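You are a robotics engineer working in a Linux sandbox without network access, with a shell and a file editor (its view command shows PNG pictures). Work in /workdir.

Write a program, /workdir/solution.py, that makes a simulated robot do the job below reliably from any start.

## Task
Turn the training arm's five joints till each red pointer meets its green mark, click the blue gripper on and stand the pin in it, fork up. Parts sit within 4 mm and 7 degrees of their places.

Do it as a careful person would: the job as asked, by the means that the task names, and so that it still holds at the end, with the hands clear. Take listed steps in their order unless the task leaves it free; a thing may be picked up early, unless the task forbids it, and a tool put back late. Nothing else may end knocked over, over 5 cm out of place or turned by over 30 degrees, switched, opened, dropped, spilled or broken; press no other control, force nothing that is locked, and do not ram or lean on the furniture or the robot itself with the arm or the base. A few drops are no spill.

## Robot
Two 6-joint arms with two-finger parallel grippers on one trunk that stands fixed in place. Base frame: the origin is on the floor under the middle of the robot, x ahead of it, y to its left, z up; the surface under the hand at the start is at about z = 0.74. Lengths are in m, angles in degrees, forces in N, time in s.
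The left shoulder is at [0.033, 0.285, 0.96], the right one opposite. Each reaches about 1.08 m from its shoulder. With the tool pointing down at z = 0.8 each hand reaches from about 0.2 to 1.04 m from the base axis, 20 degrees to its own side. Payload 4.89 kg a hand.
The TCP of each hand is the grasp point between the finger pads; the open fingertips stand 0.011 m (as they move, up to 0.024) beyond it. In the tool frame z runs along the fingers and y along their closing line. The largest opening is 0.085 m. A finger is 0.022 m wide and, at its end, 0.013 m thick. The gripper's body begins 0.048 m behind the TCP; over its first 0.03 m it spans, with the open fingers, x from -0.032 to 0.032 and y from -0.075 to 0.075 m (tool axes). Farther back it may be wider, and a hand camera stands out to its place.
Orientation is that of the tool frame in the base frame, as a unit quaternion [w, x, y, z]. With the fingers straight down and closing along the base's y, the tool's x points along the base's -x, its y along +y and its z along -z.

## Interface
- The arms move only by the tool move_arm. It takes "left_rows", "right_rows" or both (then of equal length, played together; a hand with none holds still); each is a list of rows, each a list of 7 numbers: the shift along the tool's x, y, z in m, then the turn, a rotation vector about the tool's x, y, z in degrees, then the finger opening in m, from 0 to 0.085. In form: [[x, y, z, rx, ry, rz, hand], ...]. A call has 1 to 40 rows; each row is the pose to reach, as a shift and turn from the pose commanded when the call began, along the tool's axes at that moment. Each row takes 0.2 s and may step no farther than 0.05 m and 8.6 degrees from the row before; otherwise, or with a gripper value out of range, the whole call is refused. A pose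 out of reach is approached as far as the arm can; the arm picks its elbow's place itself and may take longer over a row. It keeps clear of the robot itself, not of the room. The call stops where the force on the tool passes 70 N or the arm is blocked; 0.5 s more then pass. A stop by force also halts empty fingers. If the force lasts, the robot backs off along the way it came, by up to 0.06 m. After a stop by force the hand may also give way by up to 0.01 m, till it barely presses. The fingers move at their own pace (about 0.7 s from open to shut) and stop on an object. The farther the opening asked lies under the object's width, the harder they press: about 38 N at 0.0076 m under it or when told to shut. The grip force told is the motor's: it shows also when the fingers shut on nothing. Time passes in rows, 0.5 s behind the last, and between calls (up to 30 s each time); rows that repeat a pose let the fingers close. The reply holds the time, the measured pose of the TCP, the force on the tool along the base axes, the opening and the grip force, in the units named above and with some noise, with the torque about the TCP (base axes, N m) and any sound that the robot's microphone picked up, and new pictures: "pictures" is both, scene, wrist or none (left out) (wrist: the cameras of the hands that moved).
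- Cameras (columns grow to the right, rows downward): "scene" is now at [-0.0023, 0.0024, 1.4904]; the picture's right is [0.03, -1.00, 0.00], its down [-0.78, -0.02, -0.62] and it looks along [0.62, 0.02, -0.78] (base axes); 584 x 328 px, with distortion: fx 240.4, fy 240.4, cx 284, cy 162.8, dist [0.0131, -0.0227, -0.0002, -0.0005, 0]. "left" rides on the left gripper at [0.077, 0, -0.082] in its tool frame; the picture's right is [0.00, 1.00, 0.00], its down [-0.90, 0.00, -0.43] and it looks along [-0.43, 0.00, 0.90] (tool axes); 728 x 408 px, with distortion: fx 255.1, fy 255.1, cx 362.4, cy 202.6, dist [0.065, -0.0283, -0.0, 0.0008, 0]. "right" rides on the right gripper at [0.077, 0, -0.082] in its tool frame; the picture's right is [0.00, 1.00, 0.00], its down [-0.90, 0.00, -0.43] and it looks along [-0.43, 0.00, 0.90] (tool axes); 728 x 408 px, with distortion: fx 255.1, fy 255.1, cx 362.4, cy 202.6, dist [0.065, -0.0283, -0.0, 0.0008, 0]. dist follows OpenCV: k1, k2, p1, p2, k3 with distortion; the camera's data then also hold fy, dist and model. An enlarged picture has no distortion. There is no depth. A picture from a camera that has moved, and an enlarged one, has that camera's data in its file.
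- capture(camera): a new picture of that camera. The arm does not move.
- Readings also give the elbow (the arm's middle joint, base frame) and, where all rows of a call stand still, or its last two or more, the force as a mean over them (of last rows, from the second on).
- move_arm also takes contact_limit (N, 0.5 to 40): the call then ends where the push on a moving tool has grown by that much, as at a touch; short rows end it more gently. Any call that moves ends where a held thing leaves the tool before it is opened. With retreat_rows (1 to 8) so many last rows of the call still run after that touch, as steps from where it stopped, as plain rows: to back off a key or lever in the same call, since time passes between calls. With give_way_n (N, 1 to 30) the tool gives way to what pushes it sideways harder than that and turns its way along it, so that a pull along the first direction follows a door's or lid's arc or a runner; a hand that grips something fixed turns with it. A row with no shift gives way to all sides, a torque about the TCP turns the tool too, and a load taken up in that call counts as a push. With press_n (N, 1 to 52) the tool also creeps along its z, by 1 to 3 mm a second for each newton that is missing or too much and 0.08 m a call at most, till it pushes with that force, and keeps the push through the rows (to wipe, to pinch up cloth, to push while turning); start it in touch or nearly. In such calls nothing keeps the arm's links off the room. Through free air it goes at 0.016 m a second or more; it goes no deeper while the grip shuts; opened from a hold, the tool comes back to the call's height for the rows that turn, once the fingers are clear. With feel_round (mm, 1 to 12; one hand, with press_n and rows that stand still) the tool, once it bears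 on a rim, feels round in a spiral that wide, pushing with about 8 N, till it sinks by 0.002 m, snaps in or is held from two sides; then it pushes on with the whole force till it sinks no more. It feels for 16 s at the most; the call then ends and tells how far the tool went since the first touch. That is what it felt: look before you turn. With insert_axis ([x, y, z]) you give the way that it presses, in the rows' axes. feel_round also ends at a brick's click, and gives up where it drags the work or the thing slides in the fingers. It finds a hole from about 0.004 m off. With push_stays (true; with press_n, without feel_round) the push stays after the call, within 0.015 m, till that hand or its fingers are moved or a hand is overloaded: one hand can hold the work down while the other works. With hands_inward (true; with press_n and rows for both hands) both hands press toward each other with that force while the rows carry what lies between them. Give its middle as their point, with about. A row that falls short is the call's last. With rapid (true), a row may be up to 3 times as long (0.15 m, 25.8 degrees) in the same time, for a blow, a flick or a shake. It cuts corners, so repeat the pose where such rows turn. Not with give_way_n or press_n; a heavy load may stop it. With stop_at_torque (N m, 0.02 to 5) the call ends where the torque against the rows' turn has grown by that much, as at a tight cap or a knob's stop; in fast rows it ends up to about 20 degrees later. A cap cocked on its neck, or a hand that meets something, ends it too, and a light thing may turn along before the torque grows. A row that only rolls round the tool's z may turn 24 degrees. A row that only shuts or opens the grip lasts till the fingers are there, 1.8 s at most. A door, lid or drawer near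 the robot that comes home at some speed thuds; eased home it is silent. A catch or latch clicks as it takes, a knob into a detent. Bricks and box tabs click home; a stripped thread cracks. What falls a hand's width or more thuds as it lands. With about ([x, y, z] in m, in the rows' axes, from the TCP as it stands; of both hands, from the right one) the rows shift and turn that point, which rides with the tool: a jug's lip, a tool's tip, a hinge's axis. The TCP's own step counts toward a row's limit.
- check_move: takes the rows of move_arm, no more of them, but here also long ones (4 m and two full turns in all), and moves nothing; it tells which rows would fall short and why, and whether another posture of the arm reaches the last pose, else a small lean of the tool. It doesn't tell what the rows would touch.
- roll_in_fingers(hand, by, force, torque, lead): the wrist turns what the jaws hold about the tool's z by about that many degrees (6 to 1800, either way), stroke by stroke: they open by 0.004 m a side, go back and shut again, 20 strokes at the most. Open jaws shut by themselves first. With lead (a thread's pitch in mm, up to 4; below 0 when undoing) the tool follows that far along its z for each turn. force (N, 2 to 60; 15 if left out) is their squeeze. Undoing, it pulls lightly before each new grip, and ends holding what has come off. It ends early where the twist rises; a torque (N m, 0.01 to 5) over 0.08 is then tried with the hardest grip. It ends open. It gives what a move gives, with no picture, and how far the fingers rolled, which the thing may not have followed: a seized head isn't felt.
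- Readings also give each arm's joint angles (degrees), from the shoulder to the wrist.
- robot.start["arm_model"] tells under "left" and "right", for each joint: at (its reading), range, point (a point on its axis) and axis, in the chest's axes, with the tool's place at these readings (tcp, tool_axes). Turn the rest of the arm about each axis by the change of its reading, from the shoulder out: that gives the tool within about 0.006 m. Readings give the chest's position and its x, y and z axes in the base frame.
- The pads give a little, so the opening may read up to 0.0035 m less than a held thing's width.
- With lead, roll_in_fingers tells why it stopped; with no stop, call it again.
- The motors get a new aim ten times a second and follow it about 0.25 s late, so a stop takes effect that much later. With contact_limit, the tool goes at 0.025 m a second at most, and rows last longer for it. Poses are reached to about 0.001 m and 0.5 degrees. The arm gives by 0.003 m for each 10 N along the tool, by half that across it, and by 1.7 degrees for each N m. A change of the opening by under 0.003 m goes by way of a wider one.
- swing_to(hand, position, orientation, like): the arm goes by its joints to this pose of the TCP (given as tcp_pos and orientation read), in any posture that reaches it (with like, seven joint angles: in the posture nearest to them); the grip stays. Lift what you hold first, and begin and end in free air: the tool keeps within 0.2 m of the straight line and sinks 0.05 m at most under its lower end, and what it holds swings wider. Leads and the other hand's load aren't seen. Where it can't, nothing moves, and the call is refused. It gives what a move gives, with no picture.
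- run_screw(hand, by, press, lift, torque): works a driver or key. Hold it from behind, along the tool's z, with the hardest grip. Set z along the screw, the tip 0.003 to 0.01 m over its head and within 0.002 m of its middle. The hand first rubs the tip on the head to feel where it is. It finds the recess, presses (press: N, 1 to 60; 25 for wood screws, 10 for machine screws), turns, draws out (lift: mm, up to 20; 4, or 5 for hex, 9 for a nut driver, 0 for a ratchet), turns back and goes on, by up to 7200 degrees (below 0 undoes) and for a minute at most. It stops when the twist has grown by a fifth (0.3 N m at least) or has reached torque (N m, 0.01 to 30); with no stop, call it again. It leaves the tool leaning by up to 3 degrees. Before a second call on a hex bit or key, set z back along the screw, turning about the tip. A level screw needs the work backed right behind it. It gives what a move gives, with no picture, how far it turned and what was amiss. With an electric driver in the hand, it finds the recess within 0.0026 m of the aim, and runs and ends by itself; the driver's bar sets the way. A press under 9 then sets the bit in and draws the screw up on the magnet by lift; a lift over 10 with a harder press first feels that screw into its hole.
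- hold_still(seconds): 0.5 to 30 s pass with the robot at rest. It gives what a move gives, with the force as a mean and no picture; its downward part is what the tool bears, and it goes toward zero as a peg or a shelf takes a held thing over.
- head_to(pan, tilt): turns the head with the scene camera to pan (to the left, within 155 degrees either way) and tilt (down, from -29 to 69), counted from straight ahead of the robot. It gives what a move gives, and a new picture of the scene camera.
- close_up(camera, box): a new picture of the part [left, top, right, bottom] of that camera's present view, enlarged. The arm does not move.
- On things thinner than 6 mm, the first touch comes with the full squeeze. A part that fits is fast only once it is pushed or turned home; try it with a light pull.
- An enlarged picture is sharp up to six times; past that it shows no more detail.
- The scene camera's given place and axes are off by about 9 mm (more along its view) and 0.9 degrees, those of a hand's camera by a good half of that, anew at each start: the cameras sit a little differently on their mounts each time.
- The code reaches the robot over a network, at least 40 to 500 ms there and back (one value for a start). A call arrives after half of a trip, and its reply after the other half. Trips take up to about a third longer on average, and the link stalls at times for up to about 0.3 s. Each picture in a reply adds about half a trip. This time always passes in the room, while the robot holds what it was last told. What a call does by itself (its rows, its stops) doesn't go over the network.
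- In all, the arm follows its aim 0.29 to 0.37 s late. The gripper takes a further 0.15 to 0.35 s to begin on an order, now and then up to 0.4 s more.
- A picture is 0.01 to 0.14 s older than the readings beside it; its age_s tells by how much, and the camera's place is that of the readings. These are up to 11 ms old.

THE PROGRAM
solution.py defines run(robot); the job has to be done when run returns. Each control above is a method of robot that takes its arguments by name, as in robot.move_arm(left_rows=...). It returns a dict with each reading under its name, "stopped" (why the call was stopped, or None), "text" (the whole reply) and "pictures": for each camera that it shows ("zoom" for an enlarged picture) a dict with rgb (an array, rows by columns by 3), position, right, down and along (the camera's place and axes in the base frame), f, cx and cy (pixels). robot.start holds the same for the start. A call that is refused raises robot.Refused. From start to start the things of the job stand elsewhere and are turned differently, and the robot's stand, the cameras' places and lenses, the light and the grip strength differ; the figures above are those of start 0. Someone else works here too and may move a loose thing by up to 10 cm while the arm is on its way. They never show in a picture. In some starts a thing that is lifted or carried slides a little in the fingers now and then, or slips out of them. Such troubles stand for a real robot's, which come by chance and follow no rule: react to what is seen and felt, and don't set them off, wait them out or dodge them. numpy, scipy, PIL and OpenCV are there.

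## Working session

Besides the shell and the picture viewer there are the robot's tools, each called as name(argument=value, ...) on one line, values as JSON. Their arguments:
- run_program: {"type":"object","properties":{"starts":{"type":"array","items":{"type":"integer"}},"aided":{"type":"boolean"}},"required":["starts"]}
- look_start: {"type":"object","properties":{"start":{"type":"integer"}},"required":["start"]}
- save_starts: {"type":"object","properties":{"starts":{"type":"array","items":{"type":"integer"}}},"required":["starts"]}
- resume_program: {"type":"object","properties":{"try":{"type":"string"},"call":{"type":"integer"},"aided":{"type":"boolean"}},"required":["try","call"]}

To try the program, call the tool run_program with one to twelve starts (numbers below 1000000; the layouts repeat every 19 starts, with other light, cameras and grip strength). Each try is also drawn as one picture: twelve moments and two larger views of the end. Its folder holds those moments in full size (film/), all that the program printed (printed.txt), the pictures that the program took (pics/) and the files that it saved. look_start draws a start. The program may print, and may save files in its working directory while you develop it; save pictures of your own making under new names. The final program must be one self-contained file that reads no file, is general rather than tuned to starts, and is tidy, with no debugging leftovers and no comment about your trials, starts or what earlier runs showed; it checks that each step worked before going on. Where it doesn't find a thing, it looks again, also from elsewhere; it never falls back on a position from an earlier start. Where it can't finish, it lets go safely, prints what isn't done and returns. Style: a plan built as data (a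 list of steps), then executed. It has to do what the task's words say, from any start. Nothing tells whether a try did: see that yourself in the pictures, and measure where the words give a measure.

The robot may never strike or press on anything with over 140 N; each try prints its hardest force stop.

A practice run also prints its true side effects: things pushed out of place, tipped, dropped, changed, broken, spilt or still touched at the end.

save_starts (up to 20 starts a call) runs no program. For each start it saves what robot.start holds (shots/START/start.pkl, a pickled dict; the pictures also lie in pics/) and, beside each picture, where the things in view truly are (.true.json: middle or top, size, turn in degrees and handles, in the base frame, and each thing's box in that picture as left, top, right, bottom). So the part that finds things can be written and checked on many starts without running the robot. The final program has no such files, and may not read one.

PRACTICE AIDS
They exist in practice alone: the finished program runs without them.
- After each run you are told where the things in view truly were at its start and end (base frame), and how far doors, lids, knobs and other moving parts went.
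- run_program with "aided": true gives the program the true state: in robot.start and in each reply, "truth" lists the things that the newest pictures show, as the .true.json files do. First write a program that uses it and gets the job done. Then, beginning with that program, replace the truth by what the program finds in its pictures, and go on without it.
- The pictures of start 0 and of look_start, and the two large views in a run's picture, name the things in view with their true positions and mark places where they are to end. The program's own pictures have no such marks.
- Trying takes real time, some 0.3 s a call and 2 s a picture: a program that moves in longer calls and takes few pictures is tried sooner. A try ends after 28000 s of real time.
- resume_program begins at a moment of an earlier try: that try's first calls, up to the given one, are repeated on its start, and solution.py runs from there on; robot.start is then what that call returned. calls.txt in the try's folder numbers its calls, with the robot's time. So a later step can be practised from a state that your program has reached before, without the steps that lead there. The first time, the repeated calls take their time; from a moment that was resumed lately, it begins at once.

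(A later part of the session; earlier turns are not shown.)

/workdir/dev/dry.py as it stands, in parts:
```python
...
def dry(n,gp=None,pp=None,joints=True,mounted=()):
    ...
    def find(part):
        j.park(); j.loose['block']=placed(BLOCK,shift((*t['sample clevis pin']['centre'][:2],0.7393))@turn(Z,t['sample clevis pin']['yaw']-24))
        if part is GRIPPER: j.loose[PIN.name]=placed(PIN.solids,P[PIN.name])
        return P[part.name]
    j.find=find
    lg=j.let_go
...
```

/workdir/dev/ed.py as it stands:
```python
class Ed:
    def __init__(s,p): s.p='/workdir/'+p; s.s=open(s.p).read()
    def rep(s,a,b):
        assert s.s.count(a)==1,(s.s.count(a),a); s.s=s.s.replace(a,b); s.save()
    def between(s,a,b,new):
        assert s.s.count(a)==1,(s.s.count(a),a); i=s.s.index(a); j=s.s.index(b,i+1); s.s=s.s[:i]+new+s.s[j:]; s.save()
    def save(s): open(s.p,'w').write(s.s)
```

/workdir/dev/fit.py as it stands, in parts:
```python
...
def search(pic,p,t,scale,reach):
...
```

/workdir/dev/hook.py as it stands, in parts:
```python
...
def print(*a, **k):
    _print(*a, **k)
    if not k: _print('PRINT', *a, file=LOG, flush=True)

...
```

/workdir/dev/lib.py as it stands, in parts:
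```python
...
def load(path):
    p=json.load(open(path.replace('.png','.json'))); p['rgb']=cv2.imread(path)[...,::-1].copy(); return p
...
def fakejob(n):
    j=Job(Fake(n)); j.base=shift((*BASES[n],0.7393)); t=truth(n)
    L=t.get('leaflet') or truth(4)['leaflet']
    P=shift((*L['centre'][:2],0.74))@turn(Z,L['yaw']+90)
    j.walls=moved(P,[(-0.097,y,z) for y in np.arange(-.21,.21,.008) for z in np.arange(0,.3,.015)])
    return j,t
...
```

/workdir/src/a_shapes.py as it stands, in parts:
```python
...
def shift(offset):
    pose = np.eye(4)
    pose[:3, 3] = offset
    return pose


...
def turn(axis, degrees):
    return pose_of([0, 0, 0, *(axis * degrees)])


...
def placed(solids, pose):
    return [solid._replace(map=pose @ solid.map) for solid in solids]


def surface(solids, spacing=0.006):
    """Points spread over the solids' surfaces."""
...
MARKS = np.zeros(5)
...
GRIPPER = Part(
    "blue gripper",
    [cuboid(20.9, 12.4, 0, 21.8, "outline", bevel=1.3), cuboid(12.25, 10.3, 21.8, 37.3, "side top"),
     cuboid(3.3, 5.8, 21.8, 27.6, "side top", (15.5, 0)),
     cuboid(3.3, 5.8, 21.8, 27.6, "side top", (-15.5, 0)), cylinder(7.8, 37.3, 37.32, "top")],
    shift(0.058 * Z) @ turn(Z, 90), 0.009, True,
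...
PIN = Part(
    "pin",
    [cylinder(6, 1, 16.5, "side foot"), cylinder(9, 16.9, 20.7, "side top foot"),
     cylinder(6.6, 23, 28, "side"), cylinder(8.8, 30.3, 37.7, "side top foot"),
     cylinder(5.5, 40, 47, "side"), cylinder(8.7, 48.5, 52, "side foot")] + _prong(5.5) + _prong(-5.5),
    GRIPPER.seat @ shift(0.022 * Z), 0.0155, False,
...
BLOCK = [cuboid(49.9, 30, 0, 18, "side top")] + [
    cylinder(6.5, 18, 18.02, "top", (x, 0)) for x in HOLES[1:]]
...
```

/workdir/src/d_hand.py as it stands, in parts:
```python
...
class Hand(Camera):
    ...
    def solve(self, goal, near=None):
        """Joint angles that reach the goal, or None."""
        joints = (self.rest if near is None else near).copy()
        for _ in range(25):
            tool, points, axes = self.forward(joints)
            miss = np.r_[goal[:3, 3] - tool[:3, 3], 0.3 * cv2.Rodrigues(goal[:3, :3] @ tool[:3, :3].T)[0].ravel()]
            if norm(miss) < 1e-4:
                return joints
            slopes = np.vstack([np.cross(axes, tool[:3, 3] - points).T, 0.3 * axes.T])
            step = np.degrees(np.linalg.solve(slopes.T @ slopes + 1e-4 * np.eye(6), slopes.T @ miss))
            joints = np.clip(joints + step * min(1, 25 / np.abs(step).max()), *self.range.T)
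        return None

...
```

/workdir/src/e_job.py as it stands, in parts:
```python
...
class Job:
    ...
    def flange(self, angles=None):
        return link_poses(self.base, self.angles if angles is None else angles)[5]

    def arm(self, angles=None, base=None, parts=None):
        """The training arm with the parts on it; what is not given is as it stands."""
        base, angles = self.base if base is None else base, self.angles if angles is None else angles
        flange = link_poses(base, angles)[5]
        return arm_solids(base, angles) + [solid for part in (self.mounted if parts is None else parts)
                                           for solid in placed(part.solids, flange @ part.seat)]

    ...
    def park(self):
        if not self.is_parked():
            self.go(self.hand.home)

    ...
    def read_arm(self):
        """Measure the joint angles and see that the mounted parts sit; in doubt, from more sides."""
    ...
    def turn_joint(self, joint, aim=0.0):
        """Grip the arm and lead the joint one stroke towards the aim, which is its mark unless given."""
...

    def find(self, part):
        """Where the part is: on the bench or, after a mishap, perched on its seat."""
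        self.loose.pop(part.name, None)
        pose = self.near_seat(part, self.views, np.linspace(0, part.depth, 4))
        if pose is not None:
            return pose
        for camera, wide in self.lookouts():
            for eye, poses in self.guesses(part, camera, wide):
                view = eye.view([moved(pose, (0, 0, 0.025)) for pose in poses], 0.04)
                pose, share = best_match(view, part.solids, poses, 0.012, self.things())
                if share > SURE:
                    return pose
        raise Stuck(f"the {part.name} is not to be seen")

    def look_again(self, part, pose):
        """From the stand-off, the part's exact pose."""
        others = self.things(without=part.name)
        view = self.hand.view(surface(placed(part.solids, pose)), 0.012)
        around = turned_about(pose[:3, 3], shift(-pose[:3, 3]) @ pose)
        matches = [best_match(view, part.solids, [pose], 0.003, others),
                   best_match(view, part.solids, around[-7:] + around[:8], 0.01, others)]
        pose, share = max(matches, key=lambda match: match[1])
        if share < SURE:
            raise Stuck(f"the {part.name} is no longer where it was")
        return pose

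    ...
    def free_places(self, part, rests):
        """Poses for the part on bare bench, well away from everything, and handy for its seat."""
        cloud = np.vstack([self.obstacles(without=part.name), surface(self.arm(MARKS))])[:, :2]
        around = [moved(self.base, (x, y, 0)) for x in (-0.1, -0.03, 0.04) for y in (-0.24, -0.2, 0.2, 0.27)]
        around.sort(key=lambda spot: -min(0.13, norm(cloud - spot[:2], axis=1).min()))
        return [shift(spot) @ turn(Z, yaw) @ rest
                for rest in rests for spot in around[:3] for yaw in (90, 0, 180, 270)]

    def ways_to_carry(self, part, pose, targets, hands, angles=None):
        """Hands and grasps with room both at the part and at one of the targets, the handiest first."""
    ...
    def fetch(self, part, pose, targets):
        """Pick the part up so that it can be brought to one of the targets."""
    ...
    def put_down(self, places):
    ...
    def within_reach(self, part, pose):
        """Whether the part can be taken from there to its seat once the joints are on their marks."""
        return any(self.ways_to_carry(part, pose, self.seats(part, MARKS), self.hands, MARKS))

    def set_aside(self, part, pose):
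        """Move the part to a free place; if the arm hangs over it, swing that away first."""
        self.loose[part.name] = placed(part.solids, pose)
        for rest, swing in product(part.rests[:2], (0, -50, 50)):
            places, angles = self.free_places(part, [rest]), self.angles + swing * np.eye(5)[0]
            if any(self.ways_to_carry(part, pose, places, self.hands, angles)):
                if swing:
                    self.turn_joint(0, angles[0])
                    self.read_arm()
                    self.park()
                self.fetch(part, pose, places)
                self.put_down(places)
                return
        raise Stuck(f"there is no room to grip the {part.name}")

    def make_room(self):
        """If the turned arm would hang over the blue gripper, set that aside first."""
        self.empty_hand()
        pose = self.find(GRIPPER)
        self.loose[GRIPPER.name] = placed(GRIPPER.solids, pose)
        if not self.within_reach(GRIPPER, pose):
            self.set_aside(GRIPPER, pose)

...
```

```bash
cd /workdir && python3 - <<'E'
exec(open('/workdir/dev/ed.py').read())
e=Ed('src/d_hand.py')
e.rep("""            joints = np.clip(joints + step * min(1, 25 / np.abs(step).max()), *self.range.T)
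""","""            joints = joints + step * min(1, 25 / np.abs(step).max())
            joints[5] = (joints[5] + 180) % 360 - 180
            joints[:5] = np.clip(joints[:5], *self.range[:5].T)
""")
e=Ed('src/e_job.py')
e.rep('''    def find(self, part):
        """Where the part is: on the bench or, after a mishap, perched on its seat."""
        self.loose.pop(part.name, None)
        pose''','''    def search(self, part):
        """Where the part is: on the bench or, after a mishap, perched on its seat."""
        pose''')
e.rep('''    def look_again(self, part, pose):''','''    def find(self, part):
        """The part's pose as it is now, with both hands at the sides."""
        self.loose.pop(part.name, None)
        pose = self.search(part)
        self.loose[part.name] = placed(part.solids, pose)
        self.park()
        return pose

    def look_again(self, part, pose):''')
e.rep('''        """Move the part to a free place; if the arm hangs over it, swing that away first."""
        self.loose[part.name] = placed(part.solids, pose)
        for rest, swing in product(part.rests[:2], (0, -50, 50)):
            places, angles = self.free_places(part, [rest]), self.angles + swing * np.eye(5)[0]
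            if any(self.ways_to_carry(part, pose, places, self.hands, angles)):
                if swing:
                    self.turn_joint(0, angles[0])
                    self.read_arm()
                    self.park()
                self.fetch(part, pose, places)
                self.put_down(places)
                return
''','''        """Move the part to a free place within reach of its seat; if the arm hangs over it, swing that away first."""
        @cache
        def good_places(rest):
            return [place for place in self.free_places(part, [part.rests[rest]]) if self.within_reach(part, place)]

        for swing, rest in product((0, -50, 50), (0, 1)):
            places, angles = good_places(rest), self.angles + swing * np.eye(5)[0]
            if any(self.ways_to_carry(part, pose, places, self.hands, angles)):
                if swing:
                    self.turn_joint(0, angles[0])
                    self.read_arm()
                    self.park()
                self.fetch(part, pose, places)
                self.put_down(places)
                return
''')
e.rep('''        self.loose[GRIPPER.name] = placed(GRIPPER.solids, pose)
        if not self.within_reach''','''        if not self.within_reach''')
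E
cat dev/lib.py; cat build.sh; python3 - <<'E'
import json,glob
for n in range(19):
    t={k['name']:k for k in json.load(open(glob.glob(f'/workdir/shots/{n}/pics/*scene.true.json')[0]))} if 0 else None
print(glob.glob('/workdir/shots/0/*'),glob.glob('/workdir/shots/0/pics/*'))
E
```

```text
import glob,json,pickle,sys
exec(''.join(open(f).read() for f in sorted(glob.glob('/workdir/src/*.py'))))
def load(path):
    p=json.load(open(path.replace('.png','.json'))); p['rgb']=cv2.imread(path)[...,::-1].copy(); return p
def asview(rgb,f,c,given,mount=np.zeros(6)):
    return View(dict(rgb=rgb,f=f,cx=c[0]+.5,cy=c[1]+.5,position=given[:3,3],right=given[:3,0],down=given[:3,1],along=given[:3,2]),mount)
def draw(view,solids,step=0.002,col=(0,255,255),im=None,k=1,all_edges=False):
    if im is None: im=cv2.resize(view.rgb[...,::-1],None,fx=k,fy=k,interpolation=cv2.INTER_CUBIC)
    if all_edges: solids=[s._replace(edges=['side','top','foot']) for s in solids]
    e=view.edges(solids,step)
    for p in e.pixel: cv2.circle(im,tuple(int(round(v*16)) for v in (p+.5)*k-.5),10,col,-1,cv2.LINE_AA,4)
    return im
def sheet(out,ims,cols,scale=1.0):
    H=max(i.shape[0] for i in ims);W=max(i.shape[1] for i in ims)
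    ims=[cv2.copyMakeBorder(i,0,H-i.shape[0],0,W-i.shape[1],cv2.BORDER_CONSTANT) for i in ims]
    while len(ims)%cols: ims.append(np.zeros_like(ims[0]))
    m=np.vstack([np.hstack(ims[i:i+cols]) for i in range(0,len(ims),cols)])
    if scale!=1: m=cv2.resize(m,None,fx=scale,fy=scale,interpolation=cv2.INTER_AREA)
    cv2.imwrite(out,m)
def truth(start):
    out={}
    for c in('left','right','scene'):
        for k in json.load(open(f'/workdir/shots/{start%19}/pics/000_{c}.true.json'))['things']: out[k['name']]=k
    return out
class Fake:
    def __init__(s,n): s.start=pickle.load(open(f'/workdir/shots/{n%19}/start.pkl','rb'))
BASES={0:(.655,-.01),9:(.655,-.01),1:(.555,-.06),13:(.555,-.06),16:(.555,-.06),2:(.605,-.11),3:(.555,-.11),12:(.555,-.11),18:(.555,-.11),4:(.805,-.16),8:(.805,-.16),5:(.455,-.11),6:(.455,-.11),7:(.505,-.06),11:(.505,-.06),17:(.505,-.06),10:(.505,-.11),14:(.605,-.01),15:(.555,-.16)}
def fakejob(n):
    j=Job(Fake(n)); j.base=shift((*BASES[n],0.7393)); t=truth(n)
    L=t.get('leaflet') or truth(4)['leaflet']
    P=shift((*L['centre'][:2],0.74))@turn(Z,L['yaw']+90)
    j.walls=moved(P,[(-0.097,y,z) for y in np.arange(-.21,.21,.008) for z in np.arange(0,.3,.015)])
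    return j,t
np.set_printoptions(precision=3,suppress=True,linewidth=200)
#!/bin/sh
cd /workdir
cat src/*.py "$@" > solution.py
python3 -c "import ast;ast.parse(open('solution.py').read())" && wc -l solution.py
['/workdir/shots/0/start.pkl', '/workdir/shots/0/pics'] ['/workdir/shots/0/pics/000_scene.png', '/workdir/shots/0/pics/000_left.json', '/workdir/shots/0/pics/000_left.png', '/workdir/shots/0/pics/000_scene.json', '/workdir/shots/0/pics/000_scene.true.json', '/workdir/shots/0/pics/000_right.true.json', '/workdir/shots/0/pics/000_right.png', '/workdir/shots/0/pics/000_left.true.json', '/workdir/shots/0/pics/000_right.json']
```

```bash
cd /workdir && python3 - <<'E'
exec(open('/workdir/dev/ed.py').read())
e=Ed('dev/dry.py')
e.rep("        return P[part.name]\n","        j.loose[part.name]=placed(part.solids,P[part.name])\n        return P[part.name]\n")
E
cat > dev/drydrop.py <<'E'
import sys
src=open('dev/dry.py').read().split("if __name__")[0]
exec(src)
def drop(seed):
    rng=np.random.default_rng(seed); n=seed%19; part=(PIN,GRIPPER)[seed//19%2]
    j,t=fakejob(n); j.angles=MARKS.copy()
    a=np.array(t['sample clevis pin' if part is PIN else 'blue gripper']['centre'][:2]); b=j.flange()[:2,3]
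    cloud=np.vstack([surface(j.arm()),surface(placed(BLOCK,shift((*t['sample clevis pin']['centre'][:2],0.7393))@turn(Z,t['sample clevis pin']['yaw']-24)))])
    while True:
        p=a+(b-a)*rng.uniform(0,1)+rng.normal(0,0.04,2)
        k=1 if part is PIN else rng.integers(1,4)
        pose=shift((*p,0.7393))@turn(Z,rng.uniform(0,360))@part.rests[k]
        if part is PIN: pose=pose@turn(Z,rng.uniform(0,180))
        s=surface(placed(part.solids,pose))
        if norm(s[:,None]-cloud[cloud[:,2]<0.8],axis=2).min()>0.004: break
    r=dry(n,joints=False,**(dict(pp=pose,mounted=[GRIPPER]) if part is PIN else dict(gp=pose)))
    print(seed,n,part.name,k,(pose[:2,3]-j.base[:2,3]).round(2),'axis',pose[:3,2].round(1),r[0],r[1][:420],flush=True)
for s in sys.argv[1:]: drop(int(s))
E
export OMP_NUM_THREADS=1; time (seq 0 37 | timeout 560 xargs -P 2 -n 1 python3 dev/drydrop.py)
```

```text
1 1 pin 1 [-0.09  0.2 ] axis [ 0.9 -0.3  0. ] True l30/18 >60| rows 295 11s
2 2 pin 1 [-0.05  0.16] axis [0.8 0.5 0. ] True r30/18 >60| rows 244 8s
3 3 pin 1 [-0.13  0.2 ] axis [-0.9 -0.5  0. ] True r30/18 >60| rows 237 13s
4 4 pin 1 [-0.15  0.11] axis [0.9 0.5 0. ] True NOVIEW(0.27, 20, 8) l30/18 >60| rows 337 18s
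5 5 pin 1 [-0.17  0.02] axis [-0.2  1.   0. ] True l30/18 >60| rows 380 23s
7 7 pin 1 [-0.13  0.09] axis [0.2 1.  0. ] True l30/18 >60| rows 318 15s
11 11 pin 1 [-0.14  0.06] axis [-1.   0.1  0. ] True r15/18 >75| rows 265 30s
13 13 pin 1 [-0.24  0.08] axis [-0.1  1.   0. ] True r30/18 >60| rows 243 16s
16 16 pin 1 [-0.02  0.16] axis [-0.6  0.8  0. ] True l30/18 >60| rows 313 17s
18 18 pin 1 [-0.15  0.19] axis [0.9 0.5 0. ] True l30/18 >60| rows 336 13s
17 17 pin 1 [-0.02  0.2 ] axis [-0.1 -1.   0. ] True l0/18 ASIDE[0.37 0.21]0 r30/18 >60| rows 446 59s
20 1 blue gripper 1 [-0.04  0.15] axis [0.5 0.8 0. ] True l45/42 >45| r0/18 >0| rows 405 15s
21 2 blue gripper 1 [-0.15  0.02] axis [-0.3 -1.   0. ] True r45/42 >45| r0/18 >0| rows 344 18s
23 4 blue gripper 2 [-0.09 -0.03] axis [-0.6 -0.8  0. ] True r60/25 >30| NOVIEW(0.27, 20, 8) l0/18 >0| rows 425 27s
22 3 blue gripper 1 [-0.13 -0.14] axis [0.3 1.  0. ] True r15/42 ASIDE[ 0.45 -0.33]0 r45/42 >45| l0/18 >0| rows 563 69s
24 5 blue gripper 1 [-0.05 -0.13] axis [-0.4  0.9  0. ] True r30/42 ASIDE[ 0.36 -0.37]0 r15/42 >75| l30/18 >30| rows 535 66s
26 7 blue gripper 2 [-0.27  0.03] axis [ 0.4 -0.9  0. ] True r45/25 >45| r0/18 >0| rows 354 15sTraceback (most recent call last):
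  File "<string>", line 1513, in execute
  File "<string>", line 1449, in mount
  File "<string>", line 1350, in set_aside
  File "<string>", line 1131, in turn_joint
Stuck: there is no room to turn the turret

During handling of the above exception, another exception occurred:

Traceback (most recent call last):
  File "/workdir/dev/drydrop.py", line 18, in <module>
    for s in sys.argv[1:]: drop(int(s))
                           ~~~~^^^^^^^^
  File "/workdir/dev/drydrop.py", line 16, in drop
    r=dry(n,joints=False,**(dict(pp=pose,mounted=[GRIPPER]) if part is PIN else dict(gp=pose)))
  File "<string>", line 54, in dry
  File "<string>", line 1514, in execute
AttributeError: 'Fake' object has no attribute 'Refused'
Traceback (most recent call last):
  File "<string>", line 1513, in execute
  File "<string>", line 1449, in mount
  File "<string>", line 1356, in set_aside
Stuck: there is no room to grip the pin

During handling of the above exception, another exception occurred:

Traceback (most recent call last):
  File "/workdir/dev/drydrop.py", line 18, in <module>
    for s in sys.argv[1:]: drop(int(s))
                           ~~~~^^^^^^^^
  File "/workdir/dev/drydrop.py", line 16, in drop
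    r=dry(n,joints=False,**(dict(pp=pose,mounted=[GRIPPER]) if part is PIN else dict(gp=pose)))
  File "<string>", line 54, in dry
  File "<string>", line 1514, in execute
AttributeError: 'Fake' object has no attribute 'Refused'
Traceback (most recent call last):
  File "<string>", line 1513, in execute
  File "<string>", line 1449, in mount
  File "<string>", line 1356, in set_aside
Stuck: there is no room to grip the pin

During handling of the above exception, another exception occurred:

Traceback (most recent call last):
  File "/workdir/dev/drydrop.py", line 18, in <module>
    for s in sys.argv[1:]: drop(int(s))
                           ~~~~^^^^^^^^
  File "/workdir/dev/drydrop.py", line 16, in drop
    r=dry(n,joints=False,**(dict(pp=pose,mounted=[GRIPPER]) if part is PIN else dict(gp=pose)))
  File "<string>", line 54, in dry
  File "<string>", line 1514, in execute
AttributeError: 'Fake' object has no attribute 'Refused'
Traceback (most recent call last):
  File "<string>", line 1513, in execute
  File "<string>", line 1449, in mount
  File "<string>", line 1356, in set_aside
Stuck: there is no room to grip the pin

During handling of the above exception, another exception occurred:

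Traceback (most recent call last):
  File "/workdir/dev/drydrop.py", line 18, in <module>
    for s in sys.argv[1:]: drop(int(s))
                           ~~~~^^^^^^^^
  File "/workdir/dev/drydrop.py", line 16, in drop
    r=dry(n,joints=False,**(dict(pp=pose,mounted=[GRIPPER]) if part is PIN else dict(gp=pose)))
  File "<string>", line 54, in dry
  File "<string>", line 1514, in execute
AttributeError: 'Fake' object has no attribute 'Refused'
Traceback (most recent call last):
  File "<string>", line 1513, in execute
  File "<string>", line 1449, in mount
  File "<string>", line 1350, in set_aside
  File "<string>", line 1131, in turn_joint
Stuck: there is no room to turn the turret

During handling of the above exception, another exception occurred:

Traceback (most recent call last):
  File "/workdir/dev/drydrop.py", line 18, in <module>
    for s in sys.argv[1:]: drop(int(s))
                           ~~~~^^^^^^^^
  File "/workdir/dev/drydrop.py", line 16, in drop
    r=dry(n,joints=False,**(dict(pp=pose,mounted=[GRIPPER]) if part is PIN else dict(gp=pose)))
  File "<string>", line 54, in dry
  File "<string>", line 1514, in execute
AttributeError: 'Fake' object has no attribute 'Refused'
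Traceback (most recent call last):
  File "<string>", line 1513, in execute
  File "<string>", line 1449, in mount
  File "<string>", line 1356, in set_aside
Stuck: there is no room to grip the pin

During handling of the above exception, another exception occurred:

Traceback (most recent call last):
  File "/workdir/dev/drydrop.py", line 18, in <module>
    for s in sys.argv[1:]: drop(int(s))
                           ~~~~^^^^^^^^
  File "/workdir/dev/drydrop.py", line 16, in drop
    r=dry(n,joints=False,**(dict(pp=pose,mounted=[GRIPPER]) if part is PIN else dict(gp=pose)))
  File "<string>", line 54, in dry
  File "<string>", line 1514, in execute
AttributeError: 'Fake' object has no attribute 'Refused'
Traceback (most recent call last):
  File "<string>", line 1513, in execute
  File "<string>", line 1449, in mount
  File "<string>", line 1356, in set_aside
Stuck: there is no room to grip the pin

During handling of the above exception, another exception occurred:

Traceback (most recent call last):
  File "/workdir/dev/drydrop.py", line 18, in <module>
    for s in sys.argv[1:]: drop(int(s))
                           ~~~~^^^^^^^^
  File "/workdir/dev/drydrop.py", line 16, in drop
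    r=dry(n,joints=False,**(dict(pp=pose,mounted=[GRIPPER]) if part is PIN else dict(gp=pose)))
  File "<string>", line 54, in dry
  File "<string>", line 1514, in execute
AttributeError: 'Fake' object has no attribute 'Refused'
Traceback (most recent call last):
  File "<string>", line 1513, in execute
  File "<string>", line 1449, in mount
  File "<string>", line 1356, in set_aside
Stuck: there is no room to grip the pin

During handling of the above exception, another exception occurred:

Traceback (most recent call last):
  File "/workdir/dev/drydrop.py", line 18, in <module>
    for s in sys.argv[1:]: drop(int(s))
                           ~~~~^^^^^^^^
  File "/workdir/dev/drydrop.py", line 16, in drop
    r=dry(n,joints=False,**(dict(pp=pose,mounted=[GRIPPER]) if part is PIN else dict(gp=pose)))
  File "<string>", line 54, in dry
  File "<string>", line 1514, in execute
AttributeError: 'Fake' object has no attribute 'Refused'
Traceback (most recent call last):
  File "<string>", line 1513, in execute
  File "<string>", line 1449, in mount
  File "<string>", line 1356, in set_aside
Stuck: there is no room to grip the blue gripper

During handling of the above exception, another exception occurred:

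Traceback (most recent call last):
  File "/workdir/dev/drydrop.py", line 18, in <module>
    for s in sys.argv[1:]: drop(int(s))
                           ~~~~^^^^^^^^
  File "/workdir/dev/drydrop.py", line 16, in drop
    r=dry(n,joints=False,**(dict(pp=pose,mounted=[GRIPPER]) if part is PIN else dict(gp=pose)))
  File "<string>", line 54, in dry
  File "<string>", line 1514, in execute
AttributeError: 'Fake' object has no attribute 'Refused'
Traceback (most recent call last):
  File "<string>", line 1513, in execute
  File "<string>", line 1449, in mount
  File "<string>", line 1356, in set_aside
Stuck: there is no room to grip the blue gripper

During handling of the above exception, another exception occurred:

Traceback (most recent call last):
  File "/workdir/dev/drydrop.py", line 18, in <module>
    for s in sys.argv[1:]: drop(int(s))
                           ~~~~^^^^^^^^
  File "/workdir/dev/drydrop.py", line 16, in drop
    r=dry(n,joints=False,**(dict(pp=pose,mounted=[GRIPPER]) if part is PIN else dict(gp=pose)))
  File "<string>", line 54, in dry
  File "<string>", line 1514, in execute
AttributeError: 'Fake' object has no attribute 'Refused'

real	9m20.019s
user	16m9.657s
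sys	0m6.891s
```

```bash
cd /workdir && python3 - <<'E'
exec(open('/workdir/dev/ed.py').read())
e=Ed('dev/lib.py')
e.rep("class Fake:\n","class Fake:\n    class Refused(Exception): pass\n")
E
export OMP_NUM_THREADS=1; time (seq 0 18 | timeout 570 xargs -P 2 -n 1 python3 dev/dry.py 2>&1 | cut -c1-250)
```

```text
1 True r7/24 r30/24 r30/24 r30/34 r30/34 r0/21 r15/42 >15| r0/18 >0| rows 906 25s
0 True r7/24 r30/24 r30/24 r30/34 r30/34 r0/21 r0/25 >0| r15/18 >15| rows 919 27s
2 True r7/24 r30/24 r30/24 r30/34 r30/34 r0/21 r30/42 >30| r0/18 >0| rows 898 25s
3 True r7/24 r30/24 r30/24 r30/34 r30/34 r0/21 r15/42 >15| l0/18 >0| rows 927 29s
4 True r0/24 r30/24 r30/24 r30/34 r30/34 r0/21 r0/25 >0| NOVIEW(0.27, 20, 8) l0/18 >0| rows 973 31s
5 True r7/24 r30/24 r30/24 r30/34 r30/34 r0/21 r30/42 >30| l30/18 >30| rows 957 35s
7 True r7/24 r30/24 r30/24 r30/34 r30/34 r0/21 r15/25 >15| r0/18 >0| rows 902 26s
6 True r0/25 ASIDE[ 0.36 -0.31]1 r7/24 r30/24 r30/24 r30/34 r30/34 r0/21 r0/25 >0| r0/18 >0| rows 940 48s
8 True r0/24 r30/24 r30/24 r30/34 r30/34 r0/21 r15/42 >15| NOVIEW(0.27, 20, 8) l0/18 >0| rows 936 32s
9 True r7/24 r30/24 r30/24 r30/34 r30/34 r0/21 r0/42 >0| r0/18 >0| rows 914 25s
10 True r7/24 r30/24 r30/24 r30/34 r30/34 r0/21 r15/42 >15| r0/18 >0| rows 843 29s
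11 True r7/24 r30/24 r30/24 r30/34 r30/34 r0/21 r0/25 >0| r0/18 >0| rows 890 28s
12 True r7/24 r30/24 r30/24 r30/34 r30/34 r0/21 r0/25 >0| l0/18 >0| rows 944 29s
13 True r7/24 r30/24 r30/24 r30/34 r30/34 r0/21 r30/25 >30| r0/18 >0| rows 898 25s
14 True r7/24 r30/24 r30/24 r30/34 r30/34 r0/21 r30/25 >30| r0/18 >0| rows 929 28s
15 True r7/24 r30/24 r30/24 r30/34 r30/34 r0/21 l30/42 >30| l0/18 >0| rows 938 30s
16 True r7/24 r30/24 r30/24 r30/34 r30/34 r0/21 r15/42 >15| r0/18 >0| rows 881 23s
17 True r7/24 r30/24 r30/24 r30/34 r30/34 r0/21 r0/25 >0| r0/18 >0| rows 897 27s
18 True r7/24 r30/24 r30/24 r30/34 r30/34 r0/21 r30/42 >30| r0/18 >0| rows 869 25s
real	4m54.597s
user	9m12.520s
sys	0m4.014s
```

```bash
cd /workdir && ./build.sh dev/hook.py
```

```text
1652 solution.py
```

run_program(starts=[3,5,7,8,9,11,12,13], aided=true)

```text
start 3: the program ran to its end; ended at 764 s after 414 calls; force stops 0; side effects: none; picture: runs/020_start3/film.png
truly, at the start (base frame, m): sample clevis pin middle [0.499, 0.07, 0.778], turned -75.0 degrees; blue gripper middle [0.495, -0.258, 0.759], turned 154.0 degrees; training arm forearm middle [0.577, 0.028, 0.908], turned to -60.0 degrees (shut -60.0, open 0.0); training arm wrist middle [0.59, 0.096, 0.875], turned to 120.0 degrees (shut 120.0, open 0.0); training arm flange middle [0.617, 0.121, 0.854], turned to 90.0 degrees (shut 90.0, open 0.0); leaflet middle [0.764, -0.33, 0.873], turned -82.0 degrees; training arm upper link middle [0.547, -0.059, 0.888], turned to 60.0 degrees (shut 60.0, open 0.0); black pin block middle [0.499, 0.07, 0.749], turned -99.0 degrees; training arm turret middle [0.554, -0.109, 0.807], turned to -45.0 degrees (shut -45.0, open 0.0)
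truly, at the end (base frame, m): sample clevis pin middle [0.435, -0.067, 0.992], turned -90.0 degrees; blue gripper middle [0.435, -0.067, 0.955], turned 91.0 degrees; gold cover disc middle [0.425, 0.6, 0.744], turned -90.0 degrees
truly, parts that move: training arm forearm turns from -60 (shut) to 0 (open) degrees: -60 at the start, -60 to 0.7 on the way, 0.7 at the end; training arm wrist turns from 120 (shut) to 0 (open) degrees: 120 at the start, -0.2 to 120.2 on the way, -0.2 at the end; training arm flange turns from 90 (shut) to 0 (open) degrees: 90 at the start, -0.1 to 90.6 on the way, 0.2 at the end; training arm upper link turns from 60 (shut) to 0 (open) degrees: 60 at the start, -0.2 to 60.3 on the way, -0.1 at the end; training arm turret turns from -45 (shut) to 0 (open) degrees: -45 at the start, -45 to 1.4 on the way, 0.5 at the end
While trying to click the blue gripper on: the right hand was stopped on its way.
Done: the pointers are on their marks, the gripper is on and the pin stands in it.

start 5: the program ran to its end; ended at 837 s after 387 calls; force stops 0; side effects: none; picture: runs/020_start5/film.png
truly, at the start (base frame, m): sample clevis pin middle [0.303, 0.033, 0.778], turned -40.0 degrees; blue gripper middle [0.413, -0.237, 0.759], turned -4.0 degrees; training arm forearm middle [0.477, 0.028, 0.908], turned to -60.0 degrees (shut -60.0, open 0.0); training arm wrist middle [0.49, 0.096, 0.875], turned to 120.0 degrees (shut 120.0, open 0.0); training arm flange middle [0.517, 0.122, 0.854], turned to 90.0 degrees (shut 90.0, open 0.0); leaflet middle [0.642, -0.393, 0.873], turned -103.0 degrees; training arm upper link middle [0.447, -0.059, 0.888], turned to 60.0 degrees (shut 60.0, open 0.0); training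 arm turret middle [0.454, -0.109, 0.807], turned to -45.0 degrees (shut -45.0, open 0.0); black pin block middle [0.303, 0.033, 0.749], turned -64.0 degrees
truly, at the end (base frame, m): sample clevis pin middle [0.335, -0.067, 0.991], turned -88.0 degrees; blue gripper middle [0.335, -0.067, 0.953], turned 90.0 degrees
truly, parts that move: training arm forearm turns from -60 (shut) to 0 (open) degrees: -60 at the start, -60.2 to 1.4 on the way, 1.4 at the end; training arm wrist turns from 120 (shut) to 0 (open) degrees: 120 at the start, -1.2 to 120.2 on the way, -1.2 at the end; training arm flange turns from 90 (shut) to 0 (open) degrees: 90 at the start, -0.4 to 90.7 on the way, 0 at the end; training arm upper link turns from 60 (shut) to 0 (open) degrees: 60 at the start, -0.3 to 60.2 on the way, -0.1 at the end; training arm turret turns from -45 (shut) to 0 (open) degrees: -45 at the start, -45 to 1.4 on the way, 0.1 at the end
While trying to bring back joints that gave way: there is no room to turn the elbow.
Done: the pointers are on their marks, the gripper is on and the pin stands in it.

start 7: the program ran to its end; ended at 533 s after 319 calls; force stops 0; side effects: none; picture: runs/020_start7/film.png
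truly, at the start (base frame, m): sample clevis pin middle [0.35, 0.236, 0.778], turned -93.0 degrees; blue gripper middle [0.339, -0.167, 0.759], turned 23.0 degrees; leaflet middle [0.66, -0.25, 0.873], turned -100.0 degrees; training arm flange middle [0.567, 0.171, 0.854], turned to 90.0 degrees (shut 90.0, open 0.0); training arm wrist middle [0.54, 0.146, 0.875], turned to 120.0 degrees (shut 120.0, open 0.0); training arm forearm middle [0.527, 0.078, 0.908], turned to -60.0 degrees (shut -60.0, open 0.0); training arm turret middle [0.504, -0.059, 0.807], turned to -45.0 degrees (shut -45.0, open 0.0); training arm upper link middle [0.497, -0.009, 0.888], turned to 60.0 degrees (shut 60.0, open 0.0); black pin block middle [0.35, 0.236, 0.749], turned -117.0 degrees
truly, at the end (base frame, m): sample clevis pin middle [0.385, -0.015, 0.992], turned -89.0 degrees; blue gripper middle [0.385, -0.015, 0.955], turned -90.0 degrees
truly, parts that move: training arm flange turns from 90 (shut) to 0 (open) degrees: 90 at the start, 0.1 to 90.2 on the way, 0.1 at the end; training arm wrist turns from 120 (shut) to 0 (open) degrees: 120 at the start, -0.2 to 120.2 on the way, 0.2 at the end; training arm forearm turns from -60 (shut) to 0 (open) degrees: -60 at the start, -60 to 0.6 on the way, 0.6 at the end; training arm turret turns from -45 (shut) to 0 (open) degrees: -45 at the start, -45 to 1.1 on the way, -0.4 at the end; training arm upper link turns from 60 (shut) to 0 (open) degrees: 60 at the start, -0.4 to 60.1 on the way, -0.1 at the end
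Done: the pointers are on their marks, the gripper is on and the pin stands in it.

start 8: the program ran to its end; ended at 673 s after 384 calls; force stops 0; side effects: none; picture: runs/020_start8/film.png
truly, at the start (base frame, m): sample clevis pin middle [0.877, 0.128, 0.778], turned -60.0 degrees; blue gripper middle [0.706, -0.317, 0.759], turned -41.0 degrees; training arm upper link middle [0.797, -0.109, 0.888], turned to 60.0 degrees (shut 60.0, open 0.0); gold cover disc middle [0.675, 0.55, 0.744], turned -90.0 degrees; training arm turret middle [0.804, -0.159, 0.807], turned to -45.0 degrees (shut -45.0, open 0.0)
truly, at the end (base frame, m): sample clevis pin middle [0.685, -0.115, 0.992], turned -90.0 degrees; blue gripper middle [0.685, -0.116, 0.955], turned -90.0 degrees
truly, parts that move: training arm upper link turns from 60 (shut) to 0 (open) degrees: 60 at the start, -0.4 to 60.3 on the way, -0.1 at the end; training arm turret turns from -45 (shut) to 0 (open) degrees: -45 at the start, -45.2 to 1.1 on the way, -0.3 at the end; training arm forearm turns from -60 (shut) to 0 (open) degrees: -60 at the start, -60 to 0.8 on the way, 0.8 at the end; training arm wrist turns from 120 (shut) to 0 (open) degrees: 120 at the start, -0.5 to 120.2 on the way, -0.2 at the end; training arm flange turns from 90 (shut) to 0 (open) degrees: 90 at the start, 0.1 to 90.1 on the way, 0.1 at the end
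Done: the pointers are on their marks, the gripper is on and the pin stands in it.

start 9: the program ran to its end; ended at 596 s after 361 calls; force stops 0; side effects: none; picture: runs/020_start9/film.png
truly, at the start (base frame, m): sample clevis pin middle [0.707, 0.157, 0.778], turned -101.0 degrees; blue gripper middle [0.54, -0.197, 0.759], turned 86.0 degrees; training arm forearm middle [0.677, 0.128, 0.908], turned to -60.0 degrees (shut -60.0, open 0.0); training arm wrist middle [0.69, 0.196, 0.875], turned to 120.0 degrees (shut 120.0, open 0.0); training arm upper link middle [0.647, 0.041, 0.888], turned to 60.0 degrees (shut 60.0, open 0.0); training arm flange middle [0.717, 0.221, 0.854], turned to 90.0 degrees (shut 90.0, open 0.0); leaflet middle [0.829, -0.283, 0.873], turned -108.0 degrees; training arm turret middle [0.654, -0.009, 0.807], turned to -45.0 degrees (shut -45.0, open 0.0); black pin block middle [0.707, 0.157, 0.749], turned -125.0 degrees
truly, at the end (base frame, m): sample clevis pin middle [0.534, 0.034, 0.992], turned -86.0 degrees; blue gripper middle [0.535, 0.033, 0.955], turned -90.0 degrees
truly, parts that move: training arm forearm turns from -60 (shut) to 0 (open) degrees: -60 at the start, -60 to 0.7 on the way, 0.7 at the end; training arm wrist turns from 120 (shut) to 0 (open) degrees: 120 at the start, -0.1 to 120.2 on the way, 0.3 at the end; training arm upper link turns from 60 (shut) to 0 (open) degrees: 60 at the start, -0.4 to 60.4 on the way, -0.1 at the end; training arm flange turns from 90 (shut) to 0 (open) degrees: 90 at the start, -0.6 to 90.2 on the way, -0.1 at the end; training arm turret turns from -45 (shut) to 0 (open) degrees: -45 at the start, -45 to 1.3 on the way, 0.6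 at the end
While trying to click the blue gripper on: the blue gripper is no longer where it was.
Done: the pointers are on their marks, the gripper is on and the pin stands in it.

start 11: the program ran to its end; ended at 782 s after 374 calls; force stops 0; side effects: none; picture: runs/020_start11/film.png
truly, at the start (base frame, m): sample clevis pin middle [0.479, 0.203, 0.778], turned -67.0 degrees; blue gripper middle [0.4, -0.267, 0.759], turned 147.0 degrees; training arm wrist middle [0.54, 0.146, 0.875], turned to 120.0 degrees (shut 120.0, open 0.0); training arm flange middle [0.567, 0.171, 0.854], turned to 90.0 degrees (shut 90.0, open 0.0); leaflet middle [0.682, -0.327, 0.873], turned -93.0 degrees; training arm forearm middle [0.527, 0.078, 0.908], turned to -60.0 degrees (shut -60.0, open 0.0); training arm upper link middle [0.497, -0.009, 0.888], turned to 60.0 degrees (shut 60.0, open 0.0); black pin block middle [0.479, 0.203, 0.749], turned -91.0 degrees; training arm turret middle [0.504, -0.059, 0.807], turned to -45.0 degrees (shut -45.0, open 0.0)
truly, at the end (base frame, m): sample clevis pin middle [0.385, -0.015, 0.992], turned -89.0 degrees; blue gripper middle [0.385, -0.015, 0.955], turned 90.0 degrees; gold cover disc middle [0.375, 0.65, 0.744], turned -90.0 degrees
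truly, parts that move: training arm wrist turns from 120 (shut) to 0 (open) degrees: 120 at the start, -0.2 to 120.2 on the way, 0.4 at the end; training arm flange turns from 90 (shut) to 0 (open) degrees: 90 at the start, -0.6 to 90.7 on the way, -0 at the end; training arm forearm turns from -60 (shut) to 0 (open) degrees: -60 at the start, -60 to 0.7 on the way, 0.7 at the end; training arm upper link turns from 60 (shut) to 0 (open) degrees: 60 at the start, -1.2 to 60.1 on the way, -0.3 at the end; training arm turret turns from -45 (shut) to 0 (open) degrees: -45 at the start, -45.1 to 1 on the way, -0.4 at the end
Done: the pointers are on their marks, the gripper is on and the pin stands in it.

start 12: the program ran to its end; ended at 680 s after 384 calls; force stops 0; side effects: none; picture: runs/020_start12/film.png
truly, at the start (base frame, m): sample clevis pin middle [0.631, 0.044, 0.778], turned -80.0 degrees; blue gripper middle [0.523, -0.308, 0.759], turned 55.0 degrees; training arm forearm middle [0.577, 0.028, 0.908], turned to -60.0 degrees (shut -60.0, open 0.0); training arm wrist middle [0.59, 0.096, 0.875], turned to 120.0 degrees (shut 120.0, open 0.0); training arm flange middle [0.617, 0.122, 0.854], turned to 90.0 degrees (shut 90.0, open 0.0); training arm upper link middle [0.547, -0.059, 0.888], turned to 60.0 degrees (shut 60.0, open 0.0); leaflet middle [0.744, -0.271, 0.873], turned -107.0 degrees; training arm turret middle [0.554, -0.109, 0.807], turned to -45.0 degrees (shut -45.0, open 0.0); black pin block middle [0.631, 0.044, 0.749], turned -104.0 degrees
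truly, at the end (base frame, m): sample clevis pin middle [0.435, -0.066, 0.993], turned -92.0 degrees; blue gripper middle [0.435, -0.066, 0.956], turned -90.0 degrees; gold cover disc middle [0.425, 0.6, 0.744], turned -90.0 degrees
truly, parts that move: training arm forearm turns from -60 (shut) to 0 (open) degrees: -60 at the start, -60.2 to 0.7 on the way, 0.5 at the end; training arm wrist turns from 120 (shut) to 0 (open) degrees: 120 at the start, -0.4 to 120.2 on the way, -0.4 at the end; training arm flange turns from 90 (shut) to 0 (open) degrees: 90 at the start, -0.2 to 90.3 on the way, -0.2 at the end; training arm upper link turns from 60 (shut) to 0 (open) degrees: 60 at the start, -0.6 to 60.1 on the way, -0.1 at the end; training arm turret turns from -45 (shut) to 0 (open) degrees: -45 at the start, -45 to 1.2 on the way, -0.1 at the end
Done: the pointers are on their marks, the gripper is on and the pin stands in it.

start 13: the program ran to its end; ended at 1810 s after 1822 calls; force stops 0; side effects: none; picture: runs/020_start13/film.png
truly, at the start (base frame, m): sample clevis pin middle [0.441, 0.219, 0.778], turned -53.0 degrees; blue gripper middle [0.454, -0.159, 0.759], turned -91.0 degrees; leaflet middle [0.769, -0.246, 0.873], turned -92.0 degrees; training arm flange middle [0.617, 0.172, 0.854], turned to 90.0 degrees (shut 90.0, open 0.0); training arm wrist middle [0.59, 0.146, 0.875], turned to 120.0 degrees (shut 120.0, open 0.0); training arm forearm middle [0.577, 0.078, 0.908], turned to -60.0 degrees (shut -60.0, open 0.0); training arm upper link middle [0.547, -0.009, 0.888], turned to 60.0 degrees (shut 60.0, open 0.0); training arm turret middle [0.554, -0.059, 0.807], turned to -45.0 degrees (shut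 -45.0, open 0.0); black pin block middle [0.441, 0.219, 0.749], turned -77.0 degrees
truly, at the end (base frame, m): sample clevis pin middle [0.63, -0.028, 0.749], turned -4.0 degrees; blue gripper middle [0.435, -0.016, 0.955], turned 91.0 degrees; gold cover disc middle [0.425, 0.65, 0.744], turned -90.0 degrees
truly, parts that move: training arm flange turns from 90 (shut) to 0 (open) degrees: 90 at the start, -0.5 to 90.2 on the way, 0.4 at the end; training arm wrist turns from 120 (shut) to 0 (open) degrees: 120 at the start, -0.5 to 120.2 on the way, -0 at the end; training arm forearm turns from -60 (shut) to 0 (open) degrees: -60 at the start, -60 to 0.7 on the way, 0.6 at the end; training arm upper link turns from 60 (shut) to 0 (open) degrees: 60 at the start, -0.1 to 60.1 on the way, -0 at the end; training arm turret turns from -45 (shut) to 0 (open) degrees: -45 at the start, -45 to 2.4 on the way, 0 at the end
While trying to stand the pin in the gripper: the right hand was stopped on its way.
While trying to stand the pin in the gripper: there is no room to grip the pin.
While trying to stand the pin in the gripper: there is no room to grip the pin.
While trying to stand the pin in the gripper: there is no room to grip the pin.
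While trying to stand the pin in the gripper: there is no room to grip the pin.
While trying to stand the pin in the gripper: there is no room to grip the pin.
While trying to stand the pin in the gripper: there is no room to grip the pin.
While trying to stand the pin in the gripper: there is no room to grip the pin.
While trying to stand the pin in the gripper: there is no room to grip the pin.
While trying to stand the pin in the gripper: there is no room to grip the pin.
Not done: stand the pin in the gripper.
```

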